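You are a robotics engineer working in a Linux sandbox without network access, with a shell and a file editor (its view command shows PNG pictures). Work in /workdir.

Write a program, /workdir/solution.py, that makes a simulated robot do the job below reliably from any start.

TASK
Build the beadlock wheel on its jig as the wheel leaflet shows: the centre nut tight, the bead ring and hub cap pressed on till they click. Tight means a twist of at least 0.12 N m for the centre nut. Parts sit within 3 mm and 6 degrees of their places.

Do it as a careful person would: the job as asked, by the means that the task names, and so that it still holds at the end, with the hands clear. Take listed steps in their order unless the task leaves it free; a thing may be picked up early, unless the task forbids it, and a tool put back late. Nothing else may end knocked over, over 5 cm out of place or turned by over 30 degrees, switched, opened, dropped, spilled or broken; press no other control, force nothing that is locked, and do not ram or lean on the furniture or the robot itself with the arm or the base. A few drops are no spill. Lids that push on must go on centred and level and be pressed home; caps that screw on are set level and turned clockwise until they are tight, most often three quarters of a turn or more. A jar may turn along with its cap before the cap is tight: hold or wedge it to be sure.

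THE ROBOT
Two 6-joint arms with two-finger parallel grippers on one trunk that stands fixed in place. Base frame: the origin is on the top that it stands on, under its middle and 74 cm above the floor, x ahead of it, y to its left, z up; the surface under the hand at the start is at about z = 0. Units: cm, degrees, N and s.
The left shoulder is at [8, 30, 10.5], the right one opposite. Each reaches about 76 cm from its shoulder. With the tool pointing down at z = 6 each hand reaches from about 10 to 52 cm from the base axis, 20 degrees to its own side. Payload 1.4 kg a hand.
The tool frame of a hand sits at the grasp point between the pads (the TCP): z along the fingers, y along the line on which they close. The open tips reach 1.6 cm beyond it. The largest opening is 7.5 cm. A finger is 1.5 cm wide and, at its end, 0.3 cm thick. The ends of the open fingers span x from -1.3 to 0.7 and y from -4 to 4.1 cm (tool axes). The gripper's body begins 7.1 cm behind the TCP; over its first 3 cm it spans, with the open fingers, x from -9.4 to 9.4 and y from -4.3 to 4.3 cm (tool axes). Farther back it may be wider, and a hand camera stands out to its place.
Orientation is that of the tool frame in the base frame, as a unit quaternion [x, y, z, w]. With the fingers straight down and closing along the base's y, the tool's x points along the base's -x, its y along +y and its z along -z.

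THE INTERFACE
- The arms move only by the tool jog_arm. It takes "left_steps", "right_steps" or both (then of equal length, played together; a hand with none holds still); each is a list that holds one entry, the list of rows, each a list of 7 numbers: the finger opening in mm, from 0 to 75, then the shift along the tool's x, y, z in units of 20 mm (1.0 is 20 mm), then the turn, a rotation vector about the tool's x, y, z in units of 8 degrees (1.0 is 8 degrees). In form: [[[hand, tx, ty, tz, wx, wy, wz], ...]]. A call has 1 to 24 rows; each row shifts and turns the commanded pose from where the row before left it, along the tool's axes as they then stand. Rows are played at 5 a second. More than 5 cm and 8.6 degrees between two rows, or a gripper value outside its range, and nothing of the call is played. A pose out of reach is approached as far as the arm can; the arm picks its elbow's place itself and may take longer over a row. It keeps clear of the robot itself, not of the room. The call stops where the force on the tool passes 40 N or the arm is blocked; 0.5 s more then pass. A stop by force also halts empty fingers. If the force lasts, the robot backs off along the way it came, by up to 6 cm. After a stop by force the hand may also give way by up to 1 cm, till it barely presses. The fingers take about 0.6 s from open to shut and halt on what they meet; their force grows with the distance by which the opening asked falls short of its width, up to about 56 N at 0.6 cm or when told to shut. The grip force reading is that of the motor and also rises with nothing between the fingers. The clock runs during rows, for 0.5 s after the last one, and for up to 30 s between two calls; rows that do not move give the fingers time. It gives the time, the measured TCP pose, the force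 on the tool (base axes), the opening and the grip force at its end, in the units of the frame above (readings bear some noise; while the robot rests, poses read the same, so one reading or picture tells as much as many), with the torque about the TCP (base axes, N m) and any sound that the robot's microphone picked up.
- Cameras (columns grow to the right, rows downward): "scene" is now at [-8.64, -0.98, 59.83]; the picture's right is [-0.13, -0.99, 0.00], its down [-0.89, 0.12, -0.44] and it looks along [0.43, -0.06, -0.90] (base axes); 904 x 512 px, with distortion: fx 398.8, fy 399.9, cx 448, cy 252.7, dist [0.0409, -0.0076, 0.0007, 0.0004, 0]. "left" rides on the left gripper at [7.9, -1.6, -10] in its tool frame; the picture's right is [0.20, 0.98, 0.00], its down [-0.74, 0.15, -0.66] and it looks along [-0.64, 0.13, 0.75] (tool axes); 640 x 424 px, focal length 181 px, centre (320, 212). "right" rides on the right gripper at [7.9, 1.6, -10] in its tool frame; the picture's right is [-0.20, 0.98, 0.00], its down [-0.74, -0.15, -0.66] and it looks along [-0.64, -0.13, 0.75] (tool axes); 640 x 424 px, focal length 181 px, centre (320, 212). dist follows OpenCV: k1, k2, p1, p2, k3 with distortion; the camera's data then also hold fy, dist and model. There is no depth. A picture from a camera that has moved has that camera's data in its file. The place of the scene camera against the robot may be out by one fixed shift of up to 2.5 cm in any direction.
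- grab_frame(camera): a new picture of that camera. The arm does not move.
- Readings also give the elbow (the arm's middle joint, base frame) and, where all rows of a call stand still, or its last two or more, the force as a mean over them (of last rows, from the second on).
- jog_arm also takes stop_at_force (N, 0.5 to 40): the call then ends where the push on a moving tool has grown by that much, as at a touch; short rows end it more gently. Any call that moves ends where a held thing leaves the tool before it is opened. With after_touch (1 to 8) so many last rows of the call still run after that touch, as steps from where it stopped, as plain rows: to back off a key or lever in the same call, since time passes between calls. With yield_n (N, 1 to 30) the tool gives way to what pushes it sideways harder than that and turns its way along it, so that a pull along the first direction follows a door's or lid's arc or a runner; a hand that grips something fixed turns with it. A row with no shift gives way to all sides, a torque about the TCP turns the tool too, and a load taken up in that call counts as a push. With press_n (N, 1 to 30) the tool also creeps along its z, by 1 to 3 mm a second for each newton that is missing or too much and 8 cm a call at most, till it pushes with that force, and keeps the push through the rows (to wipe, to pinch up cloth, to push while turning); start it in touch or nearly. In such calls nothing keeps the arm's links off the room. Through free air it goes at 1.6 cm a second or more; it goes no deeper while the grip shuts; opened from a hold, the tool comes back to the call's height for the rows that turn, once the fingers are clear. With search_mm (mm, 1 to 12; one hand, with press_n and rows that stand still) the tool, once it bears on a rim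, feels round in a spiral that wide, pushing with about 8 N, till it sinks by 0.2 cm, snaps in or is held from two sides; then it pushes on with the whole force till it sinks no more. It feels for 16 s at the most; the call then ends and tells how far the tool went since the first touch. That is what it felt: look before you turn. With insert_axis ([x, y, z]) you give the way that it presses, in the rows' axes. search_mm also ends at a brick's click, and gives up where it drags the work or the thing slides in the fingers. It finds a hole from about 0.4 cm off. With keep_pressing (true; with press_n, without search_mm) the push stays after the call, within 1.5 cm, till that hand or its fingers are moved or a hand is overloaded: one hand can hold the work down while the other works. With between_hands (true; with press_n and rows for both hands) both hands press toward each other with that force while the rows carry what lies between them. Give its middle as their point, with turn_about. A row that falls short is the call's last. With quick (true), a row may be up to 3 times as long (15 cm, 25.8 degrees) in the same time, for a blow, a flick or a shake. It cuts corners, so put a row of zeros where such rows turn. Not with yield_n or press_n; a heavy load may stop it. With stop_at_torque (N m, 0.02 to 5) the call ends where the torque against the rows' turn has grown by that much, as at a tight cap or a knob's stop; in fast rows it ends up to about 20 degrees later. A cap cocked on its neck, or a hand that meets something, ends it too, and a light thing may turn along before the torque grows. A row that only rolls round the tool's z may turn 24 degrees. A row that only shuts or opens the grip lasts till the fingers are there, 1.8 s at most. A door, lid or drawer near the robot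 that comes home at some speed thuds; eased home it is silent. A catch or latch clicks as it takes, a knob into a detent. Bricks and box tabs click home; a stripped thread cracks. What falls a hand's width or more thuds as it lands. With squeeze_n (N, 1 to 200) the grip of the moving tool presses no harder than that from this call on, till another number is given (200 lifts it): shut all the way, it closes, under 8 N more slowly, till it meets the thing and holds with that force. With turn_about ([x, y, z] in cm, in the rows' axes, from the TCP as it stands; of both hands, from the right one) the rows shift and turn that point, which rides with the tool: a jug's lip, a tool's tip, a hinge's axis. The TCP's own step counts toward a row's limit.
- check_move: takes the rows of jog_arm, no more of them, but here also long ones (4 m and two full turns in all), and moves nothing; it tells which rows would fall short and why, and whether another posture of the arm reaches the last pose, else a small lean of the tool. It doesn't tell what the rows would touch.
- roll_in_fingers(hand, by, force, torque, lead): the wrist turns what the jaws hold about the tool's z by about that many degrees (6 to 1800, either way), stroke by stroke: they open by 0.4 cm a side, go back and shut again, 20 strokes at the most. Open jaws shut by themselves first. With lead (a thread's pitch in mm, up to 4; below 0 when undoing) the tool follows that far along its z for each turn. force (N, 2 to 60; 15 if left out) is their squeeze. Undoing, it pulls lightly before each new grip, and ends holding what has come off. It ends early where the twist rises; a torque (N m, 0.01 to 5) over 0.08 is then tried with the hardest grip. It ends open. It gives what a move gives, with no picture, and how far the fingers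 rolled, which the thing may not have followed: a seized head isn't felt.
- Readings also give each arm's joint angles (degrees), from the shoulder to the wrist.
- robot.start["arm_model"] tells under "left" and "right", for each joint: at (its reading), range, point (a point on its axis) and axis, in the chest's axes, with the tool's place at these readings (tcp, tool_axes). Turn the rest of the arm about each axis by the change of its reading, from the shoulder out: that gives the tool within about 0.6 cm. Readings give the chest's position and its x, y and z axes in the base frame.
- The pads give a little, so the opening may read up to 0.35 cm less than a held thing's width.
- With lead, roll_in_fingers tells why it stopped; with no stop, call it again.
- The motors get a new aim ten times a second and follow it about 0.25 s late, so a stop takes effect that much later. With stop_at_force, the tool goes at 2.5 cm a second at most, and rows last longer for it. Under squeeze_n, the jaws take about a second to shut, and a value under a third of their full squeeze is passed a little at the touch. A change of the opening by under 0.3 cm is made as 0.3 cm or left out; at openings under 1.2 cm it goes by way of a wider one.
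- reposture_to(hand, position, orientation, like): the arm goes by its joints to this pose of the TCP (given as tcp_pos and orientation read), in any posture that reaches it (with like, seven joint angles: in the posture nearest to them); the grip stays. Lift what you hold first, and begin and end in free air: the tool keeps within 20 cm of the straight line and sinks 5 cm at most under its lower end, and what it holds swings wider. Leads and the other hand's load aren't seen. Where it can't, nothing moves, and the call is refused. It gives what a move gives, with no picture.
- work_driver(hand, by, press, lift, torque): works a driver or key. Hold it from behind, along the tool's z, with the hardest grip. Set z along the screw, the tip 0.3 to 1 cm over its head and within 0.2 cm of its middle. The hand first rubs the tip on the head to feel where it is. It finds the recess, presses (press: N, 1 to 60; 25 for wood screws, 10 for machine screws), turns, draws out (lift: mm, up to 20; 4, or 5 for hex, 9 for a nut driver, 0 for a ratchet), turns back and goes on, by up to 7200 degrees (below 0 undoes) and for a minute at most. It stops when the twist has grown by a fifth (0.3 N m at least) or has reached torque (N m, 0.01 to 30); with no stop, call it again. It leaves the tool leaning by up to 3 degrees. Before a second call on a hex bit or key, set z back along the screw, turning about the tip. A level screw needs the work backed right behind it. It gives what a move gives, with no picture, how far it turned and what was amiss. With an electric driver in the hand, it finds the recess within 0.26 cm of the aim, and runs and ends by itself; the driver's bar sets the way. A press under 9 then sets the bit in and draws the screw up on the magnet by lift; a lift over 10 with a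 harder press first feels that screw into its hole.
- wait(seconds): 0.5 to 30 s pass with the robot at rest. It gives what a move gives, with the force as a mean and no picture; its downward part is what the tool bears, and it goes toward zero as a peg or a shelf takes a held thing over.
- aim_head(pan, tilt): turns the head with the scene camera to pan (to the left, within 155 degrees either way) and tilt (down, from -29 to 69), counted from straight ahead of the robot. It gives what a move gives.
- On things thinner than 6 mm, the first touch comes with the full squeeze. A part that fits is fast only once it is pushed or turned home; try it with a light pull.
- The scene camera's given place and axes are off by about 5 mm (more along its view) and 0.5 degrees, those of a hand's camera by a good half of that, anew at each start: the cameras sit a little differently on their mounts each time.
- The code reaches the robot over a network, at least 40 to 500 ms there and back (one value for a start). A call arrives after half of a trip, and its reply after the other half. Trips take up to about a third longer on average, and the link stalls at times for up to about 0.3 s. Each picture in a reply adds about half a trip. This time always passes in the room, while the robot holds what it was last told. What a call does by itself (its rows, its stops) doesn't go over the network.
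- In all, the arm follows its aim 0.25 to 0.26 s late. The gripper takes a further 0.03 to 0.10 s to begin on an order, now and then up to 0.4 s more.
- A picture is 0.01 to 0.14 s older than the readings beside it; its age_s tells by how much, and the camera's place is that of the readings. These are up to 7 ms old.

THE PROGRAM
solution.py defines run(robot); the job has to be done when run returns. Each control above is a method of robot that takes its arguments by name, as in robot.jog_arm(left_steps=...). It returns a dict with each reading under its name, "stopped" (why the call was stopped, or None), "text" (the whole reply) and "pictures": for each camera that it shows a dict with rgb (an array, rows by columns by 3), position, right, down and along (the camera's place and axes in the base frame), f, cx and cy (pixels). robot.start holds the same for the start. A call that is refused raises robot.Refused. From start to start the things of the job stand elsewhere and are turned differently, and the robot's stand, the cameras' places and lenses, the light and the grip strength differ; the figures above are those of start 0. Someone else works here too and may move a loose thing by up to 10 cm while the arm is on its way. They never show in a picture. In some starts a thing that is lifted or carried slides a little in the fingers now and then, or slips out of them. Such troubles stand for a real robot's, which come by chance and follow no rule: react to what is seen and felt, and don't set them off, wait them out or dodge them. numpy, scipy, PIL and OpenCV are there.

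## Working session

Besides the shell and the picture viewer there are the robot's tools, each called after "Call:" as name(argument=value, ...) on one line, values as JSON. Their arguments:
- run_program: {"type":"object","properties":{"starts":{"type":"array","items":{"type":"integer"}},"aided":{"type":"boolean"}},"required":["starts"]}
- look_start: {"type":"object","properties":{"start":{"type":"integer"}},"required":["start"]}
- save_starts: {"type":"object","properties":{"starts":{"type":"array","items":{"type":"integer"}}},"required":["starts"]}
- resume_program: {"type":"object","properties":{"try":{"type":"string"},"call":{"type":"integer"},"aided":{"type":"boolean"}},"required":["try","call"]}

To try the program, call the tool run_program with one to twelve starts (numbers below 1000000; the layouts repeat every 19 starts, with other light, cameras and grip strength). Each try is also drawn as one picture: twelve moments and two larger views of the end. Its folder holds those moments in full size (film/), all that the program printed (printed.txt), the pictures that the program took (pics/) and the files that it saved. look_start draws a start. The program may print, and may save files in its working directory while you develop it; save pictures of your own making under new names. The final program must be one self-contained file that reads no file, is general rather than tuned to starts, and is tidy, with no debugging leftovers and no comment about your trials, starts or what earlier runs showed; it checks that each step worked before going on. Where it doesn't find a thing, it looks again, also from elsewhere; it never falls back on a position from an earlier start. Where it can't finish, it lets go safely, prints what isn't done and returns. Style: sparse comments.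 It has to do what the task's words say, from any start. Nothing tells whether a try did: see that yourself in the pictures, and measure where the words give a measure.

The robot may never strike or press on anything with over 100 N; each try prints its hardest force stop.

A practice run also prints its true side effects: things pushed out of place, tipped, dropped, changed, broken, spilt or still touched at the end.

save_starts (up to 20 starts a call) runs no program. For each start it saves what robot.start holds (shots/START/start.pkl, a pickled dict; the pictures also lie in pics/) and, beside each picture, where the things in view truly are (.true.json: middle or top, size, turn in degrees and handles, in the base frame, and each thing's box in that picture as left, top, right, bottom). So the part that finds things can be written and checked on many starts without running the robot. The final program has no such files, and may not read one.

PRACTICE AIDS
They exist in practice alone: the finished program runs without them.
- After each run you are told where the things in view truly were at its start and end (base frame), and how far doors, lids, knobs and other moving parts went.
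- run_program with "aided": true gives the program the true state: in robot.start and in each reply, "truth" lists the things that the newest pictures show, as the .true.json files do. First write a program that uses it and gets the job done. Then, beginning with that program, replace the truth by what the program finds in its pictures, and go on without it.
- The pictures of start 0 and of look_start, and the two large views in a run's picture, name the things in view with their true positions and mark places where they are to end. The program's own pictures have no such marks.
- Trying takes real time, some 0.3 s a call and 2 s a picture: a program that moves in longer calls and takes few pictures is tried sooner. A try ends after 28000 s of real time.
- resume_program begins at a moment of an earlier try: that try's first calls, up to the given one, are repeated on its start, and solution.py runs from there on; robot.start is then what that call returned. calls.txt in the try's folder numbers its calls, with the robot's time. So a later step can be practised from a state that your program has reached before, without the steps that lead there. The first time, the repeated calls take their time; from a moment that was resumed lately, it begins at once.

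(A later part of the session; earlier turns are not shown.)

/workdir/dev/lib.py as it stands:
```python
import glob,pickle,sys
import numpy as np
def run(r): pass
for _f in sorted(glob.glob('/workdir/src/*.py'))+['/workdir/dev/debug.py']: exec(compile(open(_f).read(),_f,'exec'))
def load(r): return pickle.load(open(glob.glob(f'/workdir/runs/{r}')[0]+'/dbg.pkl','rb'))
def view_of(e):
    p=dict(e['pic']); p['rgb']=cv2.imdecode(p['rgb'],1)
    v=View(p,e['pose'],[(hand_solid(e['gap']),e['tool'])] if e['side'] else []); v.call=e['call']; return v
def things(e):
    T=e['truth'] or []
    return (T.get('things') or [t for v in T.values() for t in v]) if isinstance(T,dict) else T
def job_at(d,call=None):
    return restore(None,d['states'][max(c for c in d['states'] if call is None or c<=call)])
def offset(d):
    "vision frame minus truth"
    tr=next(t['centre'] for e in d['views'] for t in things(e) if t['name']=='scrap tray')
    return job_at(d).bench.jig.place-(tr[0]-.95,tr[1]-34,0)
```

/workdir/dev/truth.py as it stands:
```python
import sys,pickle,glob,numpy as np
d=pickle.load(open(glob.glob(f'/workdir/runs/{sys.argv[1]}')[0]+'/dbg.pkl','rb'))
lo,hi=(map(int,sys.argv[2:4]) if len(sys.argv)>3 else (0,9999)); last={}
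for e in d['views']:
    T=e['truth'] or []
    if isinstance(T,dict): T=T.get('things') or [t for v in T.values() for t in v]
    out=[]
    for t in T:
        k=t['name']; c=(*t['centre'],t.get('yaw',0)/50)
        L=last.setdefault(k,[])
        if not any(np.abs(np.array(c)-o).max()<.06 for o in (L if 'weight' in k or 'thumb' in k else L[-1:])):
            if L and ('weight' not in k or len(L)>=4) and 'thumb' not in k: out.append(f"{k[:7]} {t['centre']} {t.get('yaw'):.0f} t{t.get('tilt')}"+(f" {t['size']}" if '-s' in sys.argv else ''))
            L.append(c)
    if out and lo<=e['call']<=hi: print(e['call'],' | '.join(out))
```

Call:
run_program(starts=[0,2,3,4,7,8], aided=true)

```text
start 0: the program ran to its end; ended at 956 s after 386 calls; force stops 0; side effects: none; picture: runs/026_start0/film.png
truly, at the start (base frame, cm): rear rim half middle [32.8, 15.9, 3.3], turned -74.0 degrees; brass weight middle [32.5, -8.9, 1.1], turned 11.0 degrees; brass weight middle [34.1, -4.5, 1.1], turned -111.0 degrees; brass weight middle [18.6, 0.1, 1.1], turned -89.0 degrees; brass weight middle [34.2, -25.6, 1.1], turned -179.0 degrees; inner ring middle [9.7, 6.4, 1.3], turned -72.0 degrees; crawler tyre middle [45.9, 16.9, 2.0], turned -179.0 degrees; front rim half middle [39.4, 2.5, 1.0], turned -169.0 degrees; bead ring middle [48.2, 4.0, 0.5], turned 155.0 degrees; centre nut middle [12.5, -11.5, 0.5], turned -163.0 degrees; hub cap middle [41.9, -5.8, 0.6], turned -73.0 degrees; thumb nut middle [42.2, 36.9, 0.6], turned -90.0 degrees; thumb nut middle [42.2, 41.9, 0.6], turned -90.0 degrees; scrap tray middle [30.2, 37.9, 1.1], turned -90.0 degrees; gearbox cover middle [41.7, 52.4, 1.7], turned -90.0 degrees; gearbox leaflet middle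 [63.1, 53.4, 13.3], turned -90.0 degrees
truly, at the end (base frame, cm): rear rim half middle [29.2, 3.9, 5.5], turned -89.0 degrees; brass weight middle [28.1, 2.8, 4.0], turned 18.0 degrees; brass weight middle [30.2, 4.9, 4.0], turned -143.0 degrees; inner ring middle [29.2, 3.8, 3.8], turned -89.0 degrees; crawler tyre middle [29.2, 3.9, 4.5], turned 151.0 degrees; front rim half middle [29.2, 3.8, 6.1], turned -159.0 degrees; bead ring middle [29.2, 3.8, 6.9], turned 48.0 degrees; centre nut middle [29.2, 3.9, 7.6], turned -145.0 degrees; hub cap middle [29.2, 3.9, 8.8], turned -45.0 degrees; scrap tray middle [30.2, 37.9, 1.1], turned -90.0 degrees; thumb nut middle [42.2, 36.9, 0.6], turned -90.0 degrees; thumb nut middle [42.2, 41.9, 0.6], turned -90.0 degrees; gearbox cover middle [41.7, 52.4, 1.7], turned -90.0 degrees
calls 386 pics 66 cpu 39

start 2: the program ran to its end; ended at 878 s after 388 calls; force stops 0; side effects: none; picture: runs/026_start2/film.png
truly, at the start (base frame, cm): rear rim half middle [24.3, -11.2, 3.3], turned 50.0 degrees; brass weight middle [22.3, -1.3, 1.1], turned 158.0 degrees; brass weight middle [32.3, -4.3, 1.1], turned 96.0 degrees; brass weight middle [35.6, 12.2, 1.1], turned 177.0 degrees; brass weight middle [41.1, 13.5, 1.1], turned 42.0 degrees; inner ring middle [23.9, 14.0, 1.3], turned -82.0 degrees; crawler tyre middle [35.9, 22.9, 2.0], turned 82.0 degrees; front rim half middle [41.6, 1.3, 1.0], turned -82.0 degrees; bead ring middle [16.7, 5.1, 0.5], turned 43.0 degrees; centre nut middle [40.3, 9.2, 0.5], turned -20.0 degrees; hub cap middle [25.9, -19.9, 0.6], turned -166.0 degrees; thumb nut middle [42.2, 36.9, 0.6], turned -90.0 degrees; thumb nut middle [42.2, 41.9, 0.6], turned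 -90.0 degrees; scrap tray middle [30.2, 37.9, 1.1], turned -90.0 degrees; gearbox cover middle [41.7, 52.4, 1.7], turned -90.0 degrees; gearbox leaflet middle [63.1, 53.4, 13.3], turned -90.0 degrees
truly, at the end (base frame, cm): rear rim half middle [29.2, 3.9, 5.5], turned 90.0 degrees; brass weight middle [28.1, 2.8, 4.0], turned 95.0 degrees; brass weight middle [30.2, 4.9, 4.0], turned 129.0 degrees; inner ring middle [29.2, 3.9, 3.8], turned -94.0 degrees; crawler tyre middle [29.3, 3.9, 4.5], turned 100.0 degrees; front rim half middle [29.2, 3.8, 6.1], turned -151.0 degrees; bead ring middle [29.2, 3.8, 7.0], turned 28.0 degrees; centre nut middle [29.2, 3.9, 7.6], turned -11.0 degrees; hub cap middle [29.2, 3.9, 8.8], turned -122.0 degrees; scrap tray middle [30.2, 37.9, 1.1], turned -90.0 degrees; thumb nut middle [42.2, 36.9, 0.6], turned -90.0 degrees; thumb nut middle [42.2, 41.9, 0.6], turned -90.0 degrees; gearbox cover middle [41.7, 52.4, 1.7], turned -90.0 degrees
calls 388 pics 67 cpu 40

start 3: the program ran to its end; ended at 1036 s after 463 calls; force stops 0; side effects: none; picture: runs/026_start3/film.png
truly, at the start (base frame, cm): rear rim half middle [39.7, -0.7, 3.3], turned -73.0 degrees; brass weight middle [15.9, 11.2, 1.1], turned -148.0 degrees; brass weight middle [34.7, -11.1, 1.1], turned 156.0 degrees; brass weight middle [31.6, -16.7, 1.1], turned 167.0 degrees; brass weight middle [47.2, 1.1, 1.1], turned 132.0 degrees; inner ring middle [26.2, 20.9, 1.3], turned -162.0 degrees; crawler tyre middle [43.7, 23.3, 2.0], turned -180.0 degrees; front rim half middle [11.4, -2.9, 1.0], turned -140.0 degrees; bead ring middle [38.3, 9.1, 0.5], turned 73.0 degrees; centre nut middle [46.1, 9.0, 0.5], turned -32.0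 degrees; hub cap middle [31.0, -13.4, 0.6], turned 68.0 degrees; thumb nut middle [42.2, 36.9, 0.6], turned -90.0 degrees; thumb nut middle [42.2, 41.9, 0.6], turned -90.0 degrees; scrap tray middle [30.2, 37.9, 1.1], turned -90.0 degrees; gearbox cover middle [41.7, 52.4, 1.7], turned -90.0 degrees; gearbox leaflet middle [63.1, 53.4, 13.3], turned -90.0 degrees
truly, at the end (base frame, cm): rear rim half middle [29.2, 3.9, 5.5], turned -89.0 degrees; brass weight middle [30.3, 5.0, 4.0], turned 167.0 degrees; inner ring middle [29.3, 3.9, 3.8], turned 168.0 degrees; crawler tyre middle [29.2, 3.9, 4.5], turned -174.0 degrees; front rim half middle [29.3, 3.9, 6.1], turned -150.0 degrees; bead ring middle [29.3, 3.9, 6.9], turned 28.0 degrees; centre nut middle [29.2, 3.9, 7.6], turned -120.0 degrees; hub cap middle [29.2, 3.9, 8.8], turned 85.0 degrees; scrap tray middle [30.2, 37.9, 1.1], turned -90.0 degrees; thumb nut middle [42.2, 36.9, 0.6], turned -90.0 degrees; thumb nut middle [42.2, 41.9, 0.6], turned -90.0 degrees; gearbox cover middle [41.7, 52.4, 1.7], turned -90.0 degrees
Trying again: the tyre would not go into its place
Trying again: the front rim half would not go into its place
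calls 463 pics 75 cpu 42

start 4: the program ran to its end; ended at 510 s after 226 calls; force stops 0; side effects: none; picture: runs/026_start4/film.png
truly, at the start (base frame, cm): rear rim half middle [16.8, -18.3, 3.3], turned -143.0 degrees; brass weight middle [36.7, -10.8, 1.1], turned 14.0 degrees; brass weight middle [41.0, -13.5, 1.1], turned -80.0 degrees; brass weight middle [29.3, 7.8, 1.1], turned -10.0 degrees; brass weight middle [22.4, 8.5, 1.1], turned -174.0 degrees; inner ring middle [4.7, 10.9, 1.3], turned -80.0 degrees; crawler tyre middle [39.0, 4.3, 2.0], turned -173.0 degrees; front rim half middle [22.3, -31.4, 1.0], turned 86.0 degrees; bead ring middle [33.7, 20.1, 0.5], turned 139.0 degrees; centre nut middle [29.6, -17.8, 0.5], turned 65.0 degrees; hub cap middle [32.4, -13.6, 0.6], turned 43.0 degrees; thumb nut middle [37.2, 31.9, 0.6], turned -90.0 degrees; thumb nut middle [37.2, 36.9, 0.6], turned -90.0 degrees; scrap tray middle [25.2, 32.9, 1.1], turned -90.0 degrees; gearbox cover middle [36.7, 47.4, 1.7], turned -90.0 degrees; gearbox leaflet middle [58.1, 48.4, 13.3], turned -90.0 degrees
truly, at the end (base frame, cm): rear rim half middle [24.2, -1.1, 5.5], turned -90.0 degrees; brass weight middle [25.2, -0.1, 4.0], turned 17.0 degrees; brass weight middle [23.1, -2.2, 4.0], turned -67.0 degrees; brass weight middle [25.2, -2.1, 4.0], turned 30.0 degrees; brass weight middle [23.1, -0.1, 4.0], turned -178.0 degrees; inner ring middle [4.7, 10.9, 1.3], turned -80.0 degrees; crawler tyre middle [39.0, 4.3, 2.0], turned -173.0 degrees; front rim half middle [22.3, -31.4, 1.0], turned 86.0 degrees; bead ring middle [33.7, 20.1, 0.5], turned 139.0 degrees; centre nut middle [29.6, -17.8, 0.5], turned 65.0 degrees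; hub cap middle [32.4, -13.6, 0.6], turned 43.0 degrees; scrap tray middle [25.2, 32.9, 1.1], turned -90.0 degrees; thumb nut middle [37.2, 31.9, 0.6], turned -90.0 degrees; thumb nut middle [37.2, 36.9, 0.6], turned -90.0 degrees; gearbox cover middle [36.7, 47.4, 1.7], turned -90.0 degrees; gearbox leaflet middle [58.1, 48.4, 13.3], turned -90.0 degrees
Trying again: the brass weight is not where it was
Trying again: the brass weight would not go into its place
Trying again: the brass weight is not where it was
Trying again: the right arm's way is blocked
Trying again: the right arm's way is blocked
Trying again: the right arm's way is blocked
Trying again: the right arm's way is blocked
Trying again: the right arm's way is blocked
Traceback (most recent call last):
  File "solution.py", line 1565, in run
    try: _run(Spy(robot))
         ~~~~^^^^^^^^^^^^
  File "solution.py", line 1501, in run
    Job(robot).build()
    ~~~~~~~~~~~~~~~~^^
  File "solution.py", line 1489, in build
    self.fit(kind)
    ~~~~~~~~^^^^^^
  File "solution.py", line 1481, in fit
    raise Failure(f"the {kind.name} could not be fitted")
<run_path>.Failure: the inner ring could not be fitted

calls 226 pics 57 cpu 34

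start 7: the program ran to its end; ended at 877 s after 366 calls; force stops 0; side effects: none; picture: runs/026_start7/film.png
truly, at the start (base frame, cm): rear rim half middle [15.0, 2.8, 3.3], turned 175.0 degrees; brass weight middle [14.9, 13.7, 1.1], turned 70.0 degrees; brass weight middle [31.9, -14.2, 1.1], turned 148.0 degrees; brass weight middle [41.2, -23.2, 1.1], turned 163.0 degrees; brass weight middle [29.9, -7.2, 1.1], turned -114.0 degrees; inner ring middle [37.8, 8.5, 1.3], turned -155.0 degrees; crawler tyre middle [40.0, 21.3, 2.0], turned 10.0 degrees; front rim half middle [48.1, 6.2, 1.0], turned -150.0 degrees; bead ring middle [44.9, -7.5, 0.5], turned 125.0 degrees; centre nut middle [19.2, -12.3, 0.5], turned 93.0 degrees; hub cap middle [25.8, -22.3, 0.6], turned 49.0 degrees; thumb nut middle [42.2, 36.9, 0.6], turned -90.0 degrees; thumb nut middle [42.2, 41.9, 0.6], turned -90.0 degrees; scrap tray middle [30.2, 37.9, 1.1], turned -90.0 degrees; gearbox cover middle [41.7, 52.4, 1.7], turned -90.0 degrees; gearbox leaflet middle [63.1, 53.4, 13.3], turned -90.0 degrees
truly, at the end (base frame, cm): rear rim half middle [29.2, 3.9, 5.5], turned -180.0 degrees; brass weight middle [30.3, 4.9, 4.0], turned 165.0 degrees; brass weight middle [28.2, 2.8, 4.0], turned -113.0 degrees; inner ring middle [29.2, 3.9, 3.8], turned -170.0 degrees; crawler tyre middle [29.2, 3.8, 4.5], turned 24.0 degrees; front rim half middle [29.2, 3.8, 6.1], turned -167.0 degrees; bead ring middle [29.2, 3.8, 7.0], turned 136.0 degrees; centre nut middle [29.2, 3.9, 7.6], turned 112.0 degrees; hub cap middle [29.2, 3.9, 8.8], turned 80.0 degrees; scrap tray middle [30.2, 37.9, 1.1], turned -90.0 degrees; thumb nut middle [42.2, 36.9, 0.6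], turned -90.0 degrees; thumb nut middle [42.2, 41.9, 0.6], turned -90.0 degrees; gearbox cover middle [41.7, 52.4, 1.7], turned -90.0 degrees
calls 366 pics 65 cpu 37

start 8: the program ran to its end; ended at 1117 s after 446 calls; force stops 0; side effects: none; picture: runs/026_start8/film.png
truly, at the start (base frame, cm): rear rim half middle [25.9, 24.2, 3.3], turned -49.0 degrees; brass weight middle [50.3, 2.9, 1.1], turned 28.0 degrees; brass weight middle [12.2, -0.4, 1.1], turned 123.0 degrees; brass weight middle [33.8, -5.5, 1.1], turned 169.0 degrees; brass weight middle [48.6, -17.3, 1.1], turned -1.0 degrees; inner ring middle [15.4, 9.5, 1.3], turned 115.0 degrees; crawler tyre middle [38.4, 23.8, 2.0], turned 180.0 degrees; front rim half middle [30.2, 12.1, 1.0], turned 12.0 degrees; bead ring middle [32.4, -24.0, 0.5], turned 144.0 degrees; centre nut middle [19.4, -3.3, 0.5], turned -57.0 degrees; hub cap middle [18.5, 0.7, 0.6], turned 24.0 degrees; thumb nut middle [42.2, 36.9, 0.6], turned -90.0 degrees; thumb nut middle [42.2, 41.9, 0.6], turned -90.0 degrees; scrap tray middle [30.2, 37.9, 1.1], turned -90.0 degrees; gearbox cover middle [41.7, 52.4, 1.7], turned -90.0 degrees; gearbox leaflet middle [63.1, 53.4, 13.3], turned -90.0 degrees
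truly, at the end (base frame, cm): rear rim half middle [29.2, 3.9, 5.5], turned -90.0 degrees; brass weight middle [30.3, 2.8, 4.0], turned 13.0 degrees; inner ring middle [29.3, 3.8, 3.8], turned 136.0 degrees; crawler tyre middle [29.2, 3.8, 4.5], turned -149.0 degrees; front rim half middle [29.3, 3.9, 6.1], turned 6.0 degrees; bead ring middle [29.3, 3.9, 6.9], turned -172.0 degrees; centre nut middle [29.2, 3.9, 7.6], turned 13.0 degrees; hub cap middle [29.3, 3.9, 8.9], turned 37.0 degrees; wheel leaflet middle [63.1, 2.9, 13.3], turned -90.0 degrees; scrap tray middle [30.2, 37.9, 1.1], turned -90.0 degrees; thumb nut middle [42.2, 36.9, 0.6], turned -90.0 degrees
Trying again: stopped in row 14 (right hand): the held thing left the tool; the commanded pose is now the measured one
Traceback (most recent call last):
  File "solution.py", line 1565, in run
    try: _run(Spy(robot))
         ~~~~^^^^^^^^^^^^
  File "solution.py", line 1501, in run
    Job(robot).build()
    ~~~~~~~~~~~~~~~~^^
  File "solution.py", line 1493, in build
    Fastening(self.bench).press_home(kind)
    ~~~~~~~~~~~~~~~~~~~~~~~~~~~~~~~~^^^^^^
  File "solution.py", line 1395, in press_home
    raise Failure(f"the {kind.name} did not click")
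<run_path>.Failure: the hub cap did not click

calls 446 pics 75 cpu 42
```

```bash
cd /workdir; grep -v settle runs/026_start8/notes.txt | awk '/===== bead/,/===== end/' | cut -c1-170 | head -100
```

```text
[242] ===== bead ring
[242] plan bead ring right 1.07 pitch 8.00 [ 12.76   8.05 120.26  45.23  89.9    0.09]
[246]   track bead ring [ 0.05 -0.11  0.  ] [0. 0. 0.] 0.38 0.38 17
[246] plan bead ring right 0.57 pitch 8.00 [ 12.52   8.1  120.21  45.24  89.9    0.09]
[249] gripped 5.63 21.00 [0.2  0.   1.94]
[253]   grip [-0.41 -0.32 -0.44] [0.13 2.17 0.  ] 0.27 0.14 5.63
[253]   wheel [0.15 0.59 0.04] -2.12 0.10
[257]   work 0 0.87 -> [-0.58 -0.04  0.43] [0.3 0.5 2.3] 5.63
[261]   wheel [-0.33  0.36  0.61] -2.12 0.38
[261] seated bead ring [-0.66 -0.35  0.86] [0.84 0.06 0.  ] 0.51 0.35
[265]   wheel [-0.58 -0.4   0.98] -2.12 0.48
[269]   press 6 [ 0.65 -0.4   1.06] [-0.02 -0.02  0.2 ] [-1.4  0.6  6.3]
[270]   press 10 [ 0.65 -0.44  0.74] [0.01 0.02 0.2 ] [-0.3  0.8 11.7]
[271]   press 14 [ 0.82 -0.62  0.48] [-0.02 -0.    0.2 ] [ 0.4  0.8 15.1]
[272]   press 18 [ 0.96 -0.82  0.14] [-0.06 -0.05  0.23] [-0.2 -0.6 19.3]
[273] EXTRA jog_arm {'heard': 'snap'}
[273]   press 22 [ 0.94 -0.9  -0.83] [-0.09 -0.03  0.23] [ 0.7 -0.2 22.1]
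[275] ===== centre nut
[275] plan centre nut left 1.35 pitch 0.00 [64.28 33.33 85.58 64.46 89.71 15.06]
[277]   track hub cap [0.01 0.11 0.  ] [0. 0. 0.] 0.61 0.61 15
[277]   track centre nut [-0.03  0.05  0.  ] [0. 0. 0.] 0.29 0.29 16
[277] plan centre nut left 1.35 pitch 0.00 [64.29 33.2  85.79 64.38 89.71 15.06]
[281] gripped 1.98 20.40 [0.04 0.   1.9 ]
[285]   grip [ 0.22  0.33 -0.99] [ 0.04 -1.41  0.  ] 0.47 0.33 1.98
[285]   wheel [-0.97 -0.02  0.25] -2.12 0.45
[289]   work 0 1.54 -> [-0.06  0.1   3.71] [-0.2  0.   0.4] 1.98
[290]   work 0 0.37 -> [ 0.18 -0.04 -1.75] [ 0.8 -0.1  3. ] 1.98
[294]   wheel [-1.32  0.01  0.31] -2.12 0.53
[294] seated centre nut [-0.7  -0.19  0.07] [ 0.21 -0.49 -0.  ] 0.53 0.34
[296]   wheel [-1.02 -0.29  0.22] -2.12 0.49
[301]   stroke 229.49 [ 1.3   0.55 -0.49] [ 1.5 -0.5  0.5] [0.   0.04 0.01] 2.07
[307]   stroke 458.55 [1.12 0.63 0.36] [ 0.9 -1.   1.3] [0.   0.01 0.01] 2.00
[313]   stroke 688.05 [1.47 0.76 0.68] [-0.4  0.4  1.8] [0.01 0.   0.  ] 1.96
[319]   stroke 917.23 [ 2.38  0.93 -0.2 ] [ 0.2 -0.7  0.1] [-0.02 -0.03  0.04] 1.98
[327]   stroke 1146.54 [ 2.02  0.56 -0.18] [-0.3 -0.1 -0.5] [-0.04 -0.05  0.01] 1.96
[334]   stroke 1376.20 [0.96 0.56 0.77] [ 0.1 -0.7  0.5] [ 0.04 -0.05  0.01] 1.96
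[340]   stroke 1605.96 [2.27 1.05 0.64] [-1.2  0.6  0.5] [-0.05 -0.11  0.03] 1.96
[346]   stroke 1834.87 [ 2.34  0.74 -0.03] [ 0.1 -0.2  0.7] [-0.1  -0.03  0.05] 1.96
[354]   stroke 2064.47 [ 1.11  0.57 -0.15] [-0.2  0.2 -0.8] [ 0.03 -0.01  0.04] 1.96
[359] EXTRA jog_arm {'stopped in row 23 (left hand)': 'the torque grew by the amount asked; the commanded pose is now the measured one'}
[359] STOP stopped in row 23 (left hand): the torque grew by the amount asked; the commanded pose is now the measured one [30.07  3.58  9.07] [ 0.8  0.7 -0.1] [-0.02  0.0
[359]   stroke 2190.06 [ 0.37  1.03 -1.21] [ 0.8  0.7 -0.1] [-0.02  0.05 -0.01] 1.96
[365]   twist 37 37.24 [-0.86  0.79  0.01] [-0.9 -0.7 -0.6] [0.01 0.01 0.03] 1.93
[366]   twist 34 34.31 [0.4  1.02 0.57] [ 0.3 -1.6  0.9] [0.01 0.05 0.02] 1.93
[367]   twist 31 32.05 [-0.51  0.44  0.22] [0.5 0.3 0. ] [ 0.01 -0.01  0.11] 1.93
[368]   twist 28 29.34 [-0.7   0.38  0.02] [-0.6  0.4  0.3] [-0.03 -0.01  0.12] 1.93
[369]   twist 25 26.39 [-0.7   0.47  0.27] [-0.9  1.8  0. ] [-0.08  0.01  0.18] 1.93
[370]   twist 22 23.48 [-0.34  0.43  0.13] [0.3 0.2 0. ] [ 0.02 -0.02  0.12] 1.93
[371]   twist 19 20.52 [-0.37  0.25  0.11] [ 0.4 -0.3  0.2] [ 0.03 -0.03  0.17] 1.93
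[372]   twist 16 17.54 [-0.43  0.45  0.3 ] [-1.   1.4 -0.3] [0.05 0.03 0.19] 1.93
[373]   twist 13 14.71 [-0.58  0.43  0.2 ] [-0.7  1.8  0.8] [ 0.05 -0.03  0.21] 1.93
[374]   twist 10 11.98 [-0.25  0.57  0.16] [ 0.  -0.6  0.5] [ 0.05 -0.06  0.22] 1.93
[375]   twist 7 9.06 [-0.46  0.54  0.19] [ 1.3 -0.1  1.2] [ 0.04 -0.08  0.24] 1.93
[376]   twist 4 6.42 [-0.74  0.6   0.11] [-1.3  3.   0.8] [ 0.05 -0.02  0.33] 1.93
[382]   wheel [-0.69  0.37  0.56] -2.12 0.52
[382] ===== hub cap
[382] plan hub cap left 1.41 pitch 8.00 [ 64.23  17.56 107.87  49.95  89.67   1.7 ]
[384]   track hub cap [ 0.03 -0.03  0.  ] [0. 0. 0.] 0.59 0.59 16
[384] plan hub cap left 0.93 pitch 8.00 [ 64.19  17.64 107.77  49.98  89.67   1.7 ]
[388] gripped 1.38 21.80 [ 0.05 -0.    1.81]
[391]   grip [-0.66 -0.18  0.28] [ 0.05 -0.83 -0.  ] 0.30 0.25 1.38
[391]   wheel [-0.47  0.09  0.69] -2.12 0.41
[395]   work 0 0.98 -> [ 0.47 -0.48 -0.73] [ 0.2 -0.5  2.2] 1.38
[396] EXTRA jog_arm {'heard': 'snap'}
[399]   wheel [-0.25  0.19  0.61] -2.12 0.47
[399] seated hub cap [ 0.36 -0.09 -0.1 ] [-0.64 -0.74 -0.  ] 0.57 0.37
[401]   wheel [-0.12  0.07  0.59] -2.12 0.50
[405]   press 6 [0.57 0.04 0.89] [-0.23 -0.09 -0.14] [-0.5  0.2  6.3]
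[406]   press 10 [ 0.39 -0.32  0.58] [-0.22 -0.07 -0.19] [-0.2  0.7 10.2]
[407]   press 14 [ 0.52 -0.46  0.32] [-0.23 -0.09 -0.19] [-1.  -0.1 15.9]
[408]   press 18 [ 0.61 -0.93  0.03] [-0.11 -0.1  -0.16] [-1.6  0.1 18.5]
[409]   press 22 [ 0.59 -0.95 -0.09] [-0.1  -0.09 -0.13] [-1.7 -0.3 22.3]
[410]   press 26 [ 0.56 -0.97 -0.56] [-0.06 -0.06 -0.05] [-0.9  0.6 25.9]
[411]   press 30 [ 0.08 -0.4  -1.71] [ 0.11  0.09 -0.05] [-0.2  1.5 28.9]
[412]   press 34 [-0.17 -0.29 -5.48] [ 0.56  0.57 -0.04] [-1.4  0.5 31.2]
[416]   wheel [-0.1   0.    0.38] -2.12 0.51
[421]   press 6 [0.4  0.34 0.9 ] [ 0.16 -0.11 -0.08] [0.2 0.8 5.9]
[422]   press 10 [0.71 0.31 0.57] [ 0.19 -0.18 -0.01] [ 0.1  0.  10. ]
[423]   press 14 [0.9  0.49 0.3 ] [ 0.28 -0.22 -0.  ] [ 0.1  0.5 14.9]
[424]   press 18 [1.1  0.39 0.03] [ 0.14 -0.42  0.09] [ 0.2  0.2 17.3]
[425]   press 22 [ 1.17  0.54 -0.37] [ 0.21 -0.43  0.11] [-0.8 -0.3 20.8]
[426]   press 26 [ 1.02  0.61 -1.  ] [ 0.32 -0.36  0.09] [-0.7  0.1 24.7]
[427]   press 30 [ 0.6   1.35 -5.23] [0.89 0.17 0.08] [-1.3  0.2 28.5]
[428]   press 34 [ 0.12  1.   -6.01] [ 0.91  0.01 -0.05] [-1.6  1.3 30.3]
[433]   wheel [ 0.54 -0.21  0.76] -2.12 0.52
[437]   press 6 [-0.71 -0.12  0.94] [-0.24  0.11  0.25] [-0.5 -0.8  7.5]
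[438]   press 10 [-1.   -0.21  0.64] [-0.26  0.22  0.25] [-0.7  1.2 10. ]
[439]   press 14 [-0.99 -0.24  0.41] [-0.24  0.24  0.25] [-0.9 -0.1 13.7]
[440]   press 18 [-1.22 -0.25 -0.06] [-0.25  0.25  0.22] [-0.3  0.1 18.8]
[441]   press 22 [-1.29 -0.37 -0.29] [-0.3   0.25  0.2 ] [-0.8  0.8 21.9]
[442]   press 26 [-1.4  -0.25 -0.55] [-0.24  0.29  0.2 ] [-1.6  1.3 24.4]
[443]   press 30 [-2.24  0.78 -4.45] [0.35 0.78 0.12] [-1.5  2.  26.8]
[444]   press 34 [-2.62  0.88 -5.49] [0.32 0.88 0.11] [-1.1  0.9 30.7]
[446] Traceback (most recent call last):
  File "solution.py", line 1565, in run
    try: _run(Spy(robot))
         ~~~~^^^^^^^^^^^^
  File "solution.py", line 1501, in run
    Job(robot).build()
    ~~~~~~~~~~~~~~~~^^
```

```bash
cd /workdir; for s in 0 2 3 7; do echo $s; grep -v settle runs/026_start$s/notes.txt | awk '/===== hub/,/===== end/' | grep -v "track\|plan\|====" | cut -c1-150 ; done; grep -c "" runs/026*/notes.txt; grep "pop\|RESYNC" runs/026*/notes.txt
```

```text
0
[360] gripped 1.42 21.70 [ 0.14 -0.    2.  ]
[363]   grip [-0.54 -0.02 -0.3 ] [0.03 1.49 0.  ] 0.27 0.12 1.42
[363]   wheel [-0.44 -0.1   0.18] -2.39 0.39
[367]   work 0 1.12 -> [-1.    0.6   1.44] [0.9 0.8 2.6] 1.42
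[368]   work 0 0.14 -> [-0.68  0.36  1.08] [-0.1  0.6  4.1] 1.42
[372]   wheel [-0.39  0.07 -0.14] -2.39 0.38
[372] seated hub cap [-0.03  0.15 -0.01] [ 0.1   0.21 -0.  ] 0.18 0.12
[376]   wheel [-0.53 -0.23  0.67] -2.39 0.52
[381]   press 6 [0.   0.23 0.18] [-0.08  0.03 -0.04] [-0.1  0.1  5.5]
[382] EXTRA jog_arm {'heard': 'snap'}
[382]   press 10 [ 0.28  0.01 -1.24] [-0.05  0.04 -0.03] [-1.7  0.8  8.2]
2
[364] gripped 1.38 24.90 [ 0.15 -0.    1.92]
[367]   grip [-1.04 -0.02  0.08] [0.   1.15 0.  ] 0.14 0.05 1.38
[367]   wheel [-0.11 -0.5   0.21] 0.29 0.44
[370]   work 0 1.07 -> [0.14 1.09 0.05] [ 1.2 -0.4  0.3] 1.38
[371]   work 0 0.00 -> [ 0.06  1.06 -0.1 ] [0.5 1.5 3.2] 1.38
[375]   wheel [-0.03 -0.4   0.09] 0.29 0.42
[375] seated hub cap [0.29 0.37 0.11] [-0.47 -0.25 -0.  ] 0.21 0.14
[379]   wheel [ 0.1  -0.64  0.49] 0.29 0.54
[383]   press 6 [ 0.04 -0.27  1.1 ] [-0.09 -0.14 -0.  ] [0.  0.1 6.6]
[384] EXTRA jog_arm {'heard': 'snap'}
[384]   press 10 [-0.12 -0.07 -0.59] [ 0.16  0.07 -0.  ] [-0.2 -0.1  9.3]
3
[440] gripped 1.40 25.30 [ 0.16 -0.    1.82]
[443]   grip [-1.7  -0.05 -0.32] [ 0.01  0.   -0.  ] 0.21 0.07 1.40
[443]   wheel [ 0.01 -0.32  0.52] 2.08 0.42
[445]   work 0 0.95 -> [0.06 0.95 0.23] [-0.1  1.1  3.1] 1.40
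[449]   wheel [ 0.69 -0.07  0.11] 2.08 0.45
[449] seated hub cap [0.12 0.28 0.1 ] [ 0.28 -0.17 -0.  ] 0.29 0.18
[453]   wheel [ 0.6  -0.33  0.78] 2.08 0.53
[458]   press 6 [-0.43 -0.92  0.83] [-0.23 -0.3   0.05] [ 0.6 -0.6  5.9]
[459] EXTRA jog_arm {'heard': 'snap'}
[459]   press 10 [-0.12 -1.24 -0.72] [-0.16 -0.24  0.05] [ 0.6 -1.2 10.1]
7
[342] gripped 1.40 25.00 [0.17 0.   1.96]
[346]   grip [-0.23  0.03 -0.02] [-0.01 -0.02 -0.  ] -0.09 -0.03 1.40
[346]   wheel [ 0.06 -0.63  0.39] -1.92 0.43
[349]   work 0 0.92 -> [ 0.07 -0.12 -0.75] [0.5 0.4 2.7] 1.40
[353]   wheel [ 0.23 -0.74  0.15] -1.92 0.45
[353] seated hub cap [0.84 0.61 0.03] [-0.12 -0.08  0.  ] 0.30 0.20
[357]   wheel [-0.52  0.22  0.87] -1.92 0.52
[361]   press 6 [ 0.77 -0.35  0.64] [-0.11 -0.28 -0.06] [ 0.7 -1.2  8.6]
[362] EXTRA jog_arm {'heard': 'snap'}
[362]   press 10 [ 1.28 -0.91 -0.51] [-0.16 -0.34 -0.04] [ 0.9 -1.7 11.6]
runs/026_start0/notes.txt:280
runs/026_start2/notes.txt:293
runs/026_start3/notes.txt:349
runs/026_start4/notes.txt:191
runs/026_start7/notes.txt:261
runs/026_start8/notes.txt:340
runs/026_start2/notes.txt:[219] RESYNC [-0.18 -0.28 -0.46  1.32 -0.12 -0.03] [-1.   0.3  3.5]
runs/026_start2/notes.txt:[224] RESYNC [-0.1  -0.08  0.94 -2.06 -0.02 -0.34] [ 0.2 -1.4  0.7]
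runs/026_start4/notes.txt:[67] RESYNC [-0.21  0.94 -1.63  0.96 -0.15 -0.21] [-0.4  0.7  0.2]
runs/026_start7/notes.txt:[26] RESYNC [ 0.07  0.79 -1.49  1.08 -0.08  0.35] [ 0.7  0.5 -0.5]
runs/026_start8/notes.txt:[44] RESYNC [ 0.02  0.33 -1.28  1.    0.02  0.14] [-0.1  0.  -0.1]
runs/026_start8/notes.txt:[115] RESYNC [ 0.   -0.8   1.43 -0.93  0.    0.  ] [-0.2 -2.2 -0.5]
runs/026_start8/notes.txt:[118] RESYNC [-0.23  1.12 -1.77  1.36 -0.24  0.12] [-0.7 -0.7 -0.1]
runs/026_start8/notes.txt:[130] RESYNC [ 0.21  0.48 -1.27  0.53 -0.05 -0.26] [ 0.4 -0.3 -0.5]
```

```bash
cd /workdir; for s in 0 2 3 7; do echo $s; grep "stroke" runs/026_start$s/notes.txt | tail -2; grep "twist" runs/026_start$s/notes.txt | cut -c1-150 ; done; cd dev; python3 -c "
from lib import *
d=load('026_start0'); print([t for t in things(d['views'][-1]) if 'centre n' in t['name'] or 'cap' in t['name']])"; tail -5 ../runs/026_start0/calls.txt | cut -c1-300; ls ../runs/026_start0
```

```text
0
[324]   stroke 2064.45 [ 1.06  1.36 -0.13] [ 0.  -1.1  0.2] [-0.03  0.05 -0.02] 1.95
[331]   stroke 2162.87 [-0.5   0.9  -0.32] [ 1.4 -0.9  0.6] [-0.06  0.03  0.  ] 1.95
[337]   twist 37 37.97 [-0.31  0.46 -1.04] [-1.7  1.2 -1.5] [-0.05 -0.01  0.08] 2.08
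[338]   twist 34 35.13 [-0.34  0.31 -1.09] [-1.   1.  -2.2] [-0.01  0.01  0.13] 2.08
[339]   twist 31 32.59 [ 0.06  0.48 -1.09] [-0.8  1.5 -1.1] [-0.02 -0.02  0.1 ] 2.08
[340]   twist 28 29.33 [-0.23 -0.02 -1.02] [-1.2  1.1 -2. ] [-0.06  0.01  0.16] 2.08
[341]   twist 25 26.69 [-0.42  0.25 -0.87] [ 0.4  1.1 -2.7] [-0.03  0.03  0.16] 2.08
[342]   twist 22 23.58 [ 0.03  0.51 -1.13] [ 0.1  0.7 -2.5] [0.   0.03 0.17] 2.08
[343]   twist 19 20.46 [-0.38  0.5  -1.08] [ 0.1  0.9 -1.5] [-0.04 -0.05  0.13] 2.08
[344]   twist 16 17.61 [-0.03  0.27 -0.98] [-0.8  0.5 -1.8] [0.04 0.03 0.17] 2.08
[345]   twist 13 14.80 [-0.12  0.39 -0.98] [-1.9  1.4 -1.8] [-0.01  0.03  0.19] 2.08
[346]   twist 10 11.98 [-0.22  0.41 -0.99] [-0.2  0.2 -1.9] [-0.01  0.01  0.19] 2.08
[347]   twist 7 8.89 [-0.07  0.57 -0.82] [ 0.2  0.1 -2.6] [0.06 0.02 0.25] 2.08
2
[329]   stroke 2064.86 [0.7  0.7  0.65] [-1.2 -0.2  1.3] [-0.05 -0.06  0.03] 1.95
[334]   stroke 2168.80 [ 0.49  0.53 -1.09] [-1.   0.1 -0.8] [-0.02 -0.02  0.  ] 1.95
[341]   twist 37 37.86 [-0.02  0.48  0.89] [0.3 0.4 0.9] [-0.02  0.01  0.14] 2.08
[342]   twist 34 35.23 [0.29 0.37 0.78] [-0.9  0.   0.9] [-0.07 -0.03  0.11] 2.08
[343]   twist 31 32.36 [0.26 0.36 0.89] [-1.5  1.3  0.3] [-0.05  0.01  0.13] 2.08
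[344]   twist 28 29.26 [0.65 0.18 0.38] [-2.6  1.6 -0.8] [-0.09 -0.01  0.15] 2.08
[345]   twist 25 26.76 [ 0.53 -0.06  0.85] [-0.1 -0.3  0.4] [0.03 0.04 0.17] 2.08
[346]   twist 22 23.78 [0.42 0.1  0.73] [-0.1  1.7 -0.8] [0.04 0.   0.17] 2.08
[347]   twist 19 20.84 [0.45 0.02 0.68] [-0.6  0.5 -0.4] [0.04 0.   0.23] 2.08
[348]   twist 16 18.13 [ 0.35 -0.1   0.67] [-2.7  3.  -0.2] [-0.09 -0.03  0.2 ] 2.08
[349]   twist 13 15.47 [0.11 0.02 0.77] [ 1.3 -0.9  1.3] [0.04 0.01 0.27] 2.08
3
[404]   stroke 2066.80 [ 0.09  0.2  -0.5 ] [ 1.1 -2.   0.3] [ 0.01 -0.04  0.05] 1.96
[409]   stroke 2172.55 [ 1.25 -1.6   0.01] [0.3 0.4 0.3] [ 0.    0.02 -0.04] 1.96
[414]   twist 37 37.89 [-0.29 -0.49 -1.32] [-0.9  0.2 -1. ] [-0.04 -0.04  0.11] 2.06
[415]   twist 34 34.90 [-0.03 -0.97 -0.88] [-0.3 -0.8 -0.3] [-0.06 -0.04  0.11] 2.06
[416]   twist 31 32.41 [-0.41 -1.01 -1.12] [-1.   1.2 -0.7] [-0.06  0.04  0.15] 2.06
[417]   twist 28 29.47 [-0.21 -0.63 -1.06] [ 0.1  1.2 -0.1] [ 0.   -0.04  0.14] 2.06
[418]   twist 25 26.45 [-0.72 -0.81 -1.19] [-0.3  0.2  0.2] [0.   0.05 0.13] 2.06
[419]   twist 22 23.36 [-0.45 -0.82 -1.25] [ 0.  -0.3  0.9] [-0.02 -0.05  0.13] 2.06
[420]   twist 19 20.48 [ 0.15 -0.66 -0.95] [-0.3 -0.8  0.9] [-0.01 -0.1   0.14] 2.06
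[421]   twist 16 17.46 [-0.08 -0.92 -0.8 ] [ 0.5 -2.3 -0.7] [-0.03  0.02  0.21] 2.06
[422]   twist 13 14.55 [-0.49 -0.49 -0.99] [-0.7 -0.5 -0.7] [0.   0.   0.19] 2.06
[423]   twist 10 11.59 [-0.57 -0.24 -0.98] [-1.1 -1.  -0.8] [ 0.03 -0.02  0.17] 2.06
[424]   twist 7 8.82 [-0.72 -0.71 -1.12] [0.  0.9 0.2] [-0.03  0.05  0.19] 2.06
[425]   twist 4 6.10 [-0.49 -0.36 -1.02] [-1.9  0.2  0.1] [ 0.02 -0.07  0.21] 2.06
[426]   twist 1 3.38 [-0.55 -0.47 -0.92] [ 0.1 -0.8 -1.5] [-0.01  0.02  0.2 ] 2.06
[427]   twist -2 -0.01 [-0.57 -0.55 -0.89] [-0.6  0.4 -0.5] [-0.03  0.07  0.24] 2.06
[428]   twist -5 -2.75 [-0.72 -0.5  -0.79] [-1.5  1.1 -1.7] [-0.02 -0.03  0.26] 2.06
7
[306]   stroke 2064.46 [2.06 0.31 0.37] [-1.3  0.7  0.4] [-0.09 -0.01  0.01] 1.95
[313]   stroke 2178.43 [ 0.87  0.37 -1.52] [ 0.1  0.1 -0.2] [-0.05  0.03 -0.02] 1.95
[320]   twist 37 37.98 [-0.86  0.86  0.16] [-0.6  1.1 -1.6] [-0.01 -0.07  0.1 ] 1.99
[321]   twist 34 35.32 [-0.61  0.45 -0.09] [-0.3  0.   0.1] [ 0.   -0.03  0.12] 1.99
[322]   twist 31 32.52 [-0.47  0.77  0.07] [-1.8  0.2 -0.6] [ 0.   -0.04  0.17] 1.99
[323]   twist 28 29.52 [-0.59  0.82  0.06] [-0.9  0.8 -1. ] [ 0.   -0.02  0.19] 1.99
[324]   twist 25 26.31 [-0.75  0.57 -0.04] [-1.5 -0.1 -0.2] [-0.01 -0.05  0.15] 1.99
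[325]   twist 22 23.70 [-0.86  0.82 -0.19] [-1.   0.5 -1. ] [0.09 0.01 0.19] 1.99
[326]   twist 19 20.90 [-0.66  0.98 -0.21] [-1.   1.3 -0.5] [ 0.01 -0.01  0.21] 1.99
[327]   twist 16 18.15 [-0.52  0.95 -0.21] [-1.1  0.8 -0.5] [ 0.   -0.03  0.19] 1.99
[328]   twist 13 15.42 [-0.35  1.2  -0.1 ] [-1.3  0.3 -1.5] [ 0.02 -0.02  0.21] 1.99
[329]   twist 10 12.39 [-0.46  0.74 -0.29] [-1.4  0.6 -0.8] [-0.04  0.01  0.24] 1.99
[330]   twist 7 9.59 [-0.59  1.07 -0.21] [-0.4  0.3 -1.7] [-0.02  0.01  0.29] 1.99
[{'name': 'centre nut', 'centre': [29.2, 3.9, 7.6], 'size': [2.0, 2.0, 1.0], 'yaw': -145.0, 'tilt': 0, 'foot_top_z': [7.1, 8.1]}, {'name': 'hub cap', 'centre': [29.2, 3.9, 8.8], 'size': [1.5, 1.5, 1.1], 'yaw': -45.0, 'tilt': 0, 'foot_top_z': [8.2, 9.3]}]
382 947.0 s jog_arm
383 948.5 s jog_arm
384 950.4 s jog_arm
385 955.6 s jog_arm
386 955.9 s grab_frame
calls.txt
dbg.pkl
film
film.png
notes.txt
pics
printed.txt
solution.py
```

```bash
cd /workdir; grep -v settle runs/026_start3/notes.txt | awk '/===== tyre/,/===== bead/' | cut -c1-150; cd dev; python3 truth.py 026_start3 160 330
```

```text
[158] ===== tyre
[158] plan tyre left 0.26 pitch 0.00 [  7.19  37.72  72.49  66.89  87.79 -32.34]
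[160]   track tyre [-0.27 -0.07  0.  ] [0. 0. 0.] 0.36 0.36 20
[160] plan tyre left 0.26 pitch 0.00 [  7.35  37.07  73.55  66.48  87.78 -32.35]
[163] gripped 3.40 24.90 [ 0.04 -4.3   4.55]
[167]   grip [-0.05  0.    0.51] [-0.07  0.18 -0.11] 0.11 0.10 3.40
[167]   wheel [ 0.37 -0.23  0.07] 2.08 0.22
[169]   work 0 2.93 -> [-0.94  1.35 24.03] [0.4 0.  2.2] 3.40
[170]   work 0.17 2.40 -> [-0.8   1.26 24.13] [2.  0.1 2.7] 3.39
[171]   work 0.34 2.41 -> [-1.89  0.66 24.04] [ 0.9 -0.5  2.3] 3.39
[172]   work 0.51 2.40 -> [-2.86  0.35 23.52] [0.4 0.  3. ] 3.39
[174]   grip [-0.04 -0.08  0.11] [ 0.16 -0.01 -0.03] 0.11 0.10 3.39
[174]   wheel [-1.   -0.5  -0.06] 2.08 0.20
[176]   work 0 3.12 -> [-0.69 -0.5  23.73] [ 1.9 -0.4  4.9] 3.39
[177]   work 0.17 2.37 -> [-0.83 -0.05 23.71] [ 0.5 -0.7  2.4] 3.39
[178]   work 0.34 2.37 -> [-1.07  0.17 23.98] [ 0.3 -0.6  3. ] 3.39
[179]   work 0.51 2.40 -> [-0.59  0.64 24.62] [0.4 0.4 2.9] 3.39
[181]   grip [-0.01 -0.08  0.15] [ 0.22  0.43 -0.2 ] 0.11 0.10 3.39
[181]   wheel [-0.83  0.12 -0.02] 2.08 0.23
[183]   work 0 3.01 -> [-0.65  0.76 23.95] [ 1.1 -0.3  3.5] 3.39
[184]   work 0.17 2.40 -> [-0.18  1.02 24.05] [-1.5  0.3  1.6] 3.39
[185]   work 0.34 2.41 -> [-1.06  0.2  24.09] [1.  0.4 2.6] 3.39
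[186]   work 0.51 2.41 -> [-0.98  0.5  24.3 ] [ 1.3 -0.4  1.8] 3.39
[187] TROUBLE the tyre would not go into its place
[197] plan tyre left 0.26 pitch 0.00 [  7.35  37.07  73.55  66.48  87.78 -32.35]
[199]   track tyre [ 0.25 -0.13  0.  ] [0. 0. 0.] 0.34 0.34 20
[199] plan tyre left 0.26 pitch 0.00 [  7.5   37.75  72.44  66.91  87.78 -32.34]
[202] gripped 3.42 22.10 [-0.03 -4.3   4.34]
[206]   grip [-1.76  0.28 -0.08] [ 0.09 -2.71 -0.03] 0.26 0.24 3.42
[206]   wheel [-0.37 -0.13 -0.06] 2.08 0.22
[210]   work 0 3.03 -> [ 0.7  -0.79 23.85] [ 1.9 -0.5  3.6] 3.41
[211]   work 0.17 2.38 -> [ 0.4   0.41 20.27] [-0.4 -1.1 -1.2] 3.40
[212]   work 0 2.03 -> [0.01 0.93 9.35] [ 0.8 -1.  -1. ] 3.40
[213]   work 0 0.94 -> [-0.18  1.09  1.5 ] [ 0.7 -1.3  2.6] 3.40
[217]   wheel [-0.95  0.04  0.14] 2.08 0.39
[217] seated tyre [-0.75  1.56  1.22] [2.23 0.79 0.  ] 0.34 0.30
[217] ===== front rim half
[217] plan front rim half left 1.39 pitch 0.00 [80.3  24.59 95.91 56.05 86.85 12.47]
[219]   track front rim half [ 0.04 -0.22  0.  ] [  0.     0.   -29.08] 0.26 0.26 18
[219] plan front rim half left 0.93 pitch 0.00 [80.31 25.05 95.22 56.27 86.85 12.48]
[223] gripped 1.90 24.20 [0.02 0.   2.79]
[226]   grip [-1.1   0.16  0.1 ] [-0.1 -4.2 -0. ] 0.13 0.13 1.77
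[226]   wheel [-0.01 -0.27  0.04] 2.08 0.15
[228]   grip [-0.62  0.02 -0.32] [-0.02 -2.17 -0.  ] 0.14 0.13 1.77
[228]   wheel [-0.24 -0.06 -0.02] 2.08 0.10
[233]   work 0 4.08 -> [-0.21 -0.12 28.06] [ 0.6 -0.2 -0.3] 1.75
[234]   work 0 2.81 -> [-0.35  0.19 16.11] [-0.3 -0.7 -0.4] 1.75
[235]   work 0 1.61 -> [ 0.74 -0.06  8.35] [ 1.  -0.5  3. ] 1.75
[236]   work 0.17 0.83 -> [-0.1   0.04  8.12] [ 1.5 -1.1  2.7] 1.75
[237]   work 0.34 0.81 -> [-0.15 -0.05  8.39] [ 1.1 -0.1  3.2] 1.75
[238]   work 0.51 0.84 -> [-0.85 -0.23  8.69] [ 0.6 -0.5  2.8] 1.75
[240]   grip [ 1.81  0.13 -0.25] [0.1  2.31 0.  ] 0.15 0.15 1.75
[240]   wheel [-0.4  -0.12 -0.01] 2.08 0.12
[245]   work 0 4.43 -> [-1.23  0.22 34.56] [-0.1  0.3  0.3] 1.77
[246]   work 0 3.46 -> [-0.96  0.68 17.  ] [ 0.1  0.1 -1.1] 1.77
[247]   work 0 1.70 -> [-0.79  0.37  7.08] [ 1.1 -0.3  3.6] 1.77
[248]   work 0 0.71 -> [-1.04  0.04  6.3 ] [ 0.4 -0.8  8.4] 1.77
[249]   work 0.17 0.63 -> [-0.93  0.26  6.68] [ 1.  -1.6  4.6] 1.77
[250]   work 0.34 0.67 -> [-1.35 -0.04  6.77] [1.6 0.6 4.7] 1.77
[251]   work 0.51 0.68 -> [-1.78 -0.46  6.51] [ 1.4 -0.3  5.5] 1.77
[253]   grip [ 0.63 -0.09 -0.94] [ 0.03 -0.94  0.  ] 0.24 0.23 1.77
[253]   wheel [-0.8  -0.48  0.05] 2.08 0.21
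[258]   grip [0.11 0.2  0.06] [-0.31  0.12  0.  ] 0.23 0.22 1.77
[258]   wheel [-1.05  0.09  0.09] 2.08 0.14
[263]   work 0 4.20 -> [-0.8   0.65 29.46] [ 0.3 -0.3  1.1] 1.77
[264]   work 0 2.95 -> [-0.69  0.71 17.35] [ 0.1 -0.6  0. ] 1.77
[265]   work 0 1.74 -> [-0.61  0.75  7.85] [-0.2 -0.5  3.2] 1.77
[266]   work 0 0.78 -> [-0.65  0.8   7.05] [ 1.  -0.9  6.9] 1.77
[267]   work 0.17 0.70 -> [-0.93  1.28  6.98] [ 0.2 -1.1  3.1] 1.77
[268]   work 0.34 0.70 -> [-1.68  0.53  7.18] [ 1.5 -0.3  3.1] 1.77
[269]   work 0.51 0.72 -> [-1.33  0.14  6.92] [ 1.  -0.5  3.5] 1.77
[270] TROUBLE the front rim half would not go into its place
[279] plan front rim half left 0.93 pitch 0.00 [80.31 25.05 95.22 56.27 86.85 12.48]
[281]   track front rim half [-0.09 -0.27  0.  ] [  0.     0.   -19.61] 0.26 0.26 18
[281] plan front rim half left 0.92 pitch 0.00 [80.54 25.57 94.45 56.52 86.85 12.5 ]
[285] gripped 1.80 24.30 [0.03 0.   2.8 ]
[288]   grip [-0.32 -0.07 -1.61] [-0.17 -2.38  0.  ] 0.17 0.17 1.80
[288]   wheel [-0.27 -0.21  0.09] 2.08 0.23
[293]   work 0 4.23 -> [-0.18  0.47 28.51] [ 0.8 -0.8  0.3] 1.80
[294]   work 0 2.85 -> [-0.53  0.93 14.21] [ 0.2 -0.2  0.4] 1.80
[295]   work 0 1.42 -> [-0.37  0.85  1.79] [ 0.5 -1.   2.3] 1.80
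[296]   work 0 0.18 -> [-0.8   0.8   1.14] [ 1.6 -1.4  5.6] 1.80
[300]   wheel [0.44 0.22 0.32] 2.08 0.22
[300] seated front rim half [ 0.15 -0.24  0.82] [-1.17 -0.85 -0.  ] 0.24 0.24
[300] ===== bead ring
167 crawler [29.6, 3.7, 7.6] -173 t1
174 brass w [30.2, 5.0, 4.0] 168 t0 | brass w [28.0, 4.9, 4.0] 91 t0 | inner r [29.1, 3.9, 3.8] 169 t0 | crawler [29.4, 3.8, 7.6] -174 t0
181 crawler [29.4, 3.8, 7.7] -174 t1
199 crawler [43.9, 23.2, 2.0] -176 t0
206 crawler [29.6, 3.7, 7.4] -172 t0
217 brass w [30.3, 2.9, 4.0] -139 t0 | inner r [29.2, 3.9, 3.8] 170 t0 | crawler [29.2, 3.9, 4.5] -172 t0
226 front r [29.2, 4.0, 9.3] -108 t2
228 front r [29.1, 3.8, 9.6] -108 t2
240 front r [29.1, 3.8, 9.4] -107 t2
253 front r [29.1, 3.8, 9.3] -108 t0
258 front r [29.2, 3.8, 9.0] -108 t2
281 inner r [29.1, 3.9, 3.8] 170 t0 | front r [11.5, -3.4, 1.0] -159 t0
288 front r [29.3, 3.7, 10.3] -148 t0
300 inner r [29.2, 3.9, 3.8] 170 t0 | front r [29.2, 3.9, 6.1] -148 t0
309 bead ri [29.1, 3.8, 8.2] 30 t0
317 brass w [28.1, 5.0, 4.0] 92 t0 | front r [29.2, 4.0, 6.1] -148 t0 | bead ri [29.2, 3.9, 7.1] 30 t0
```

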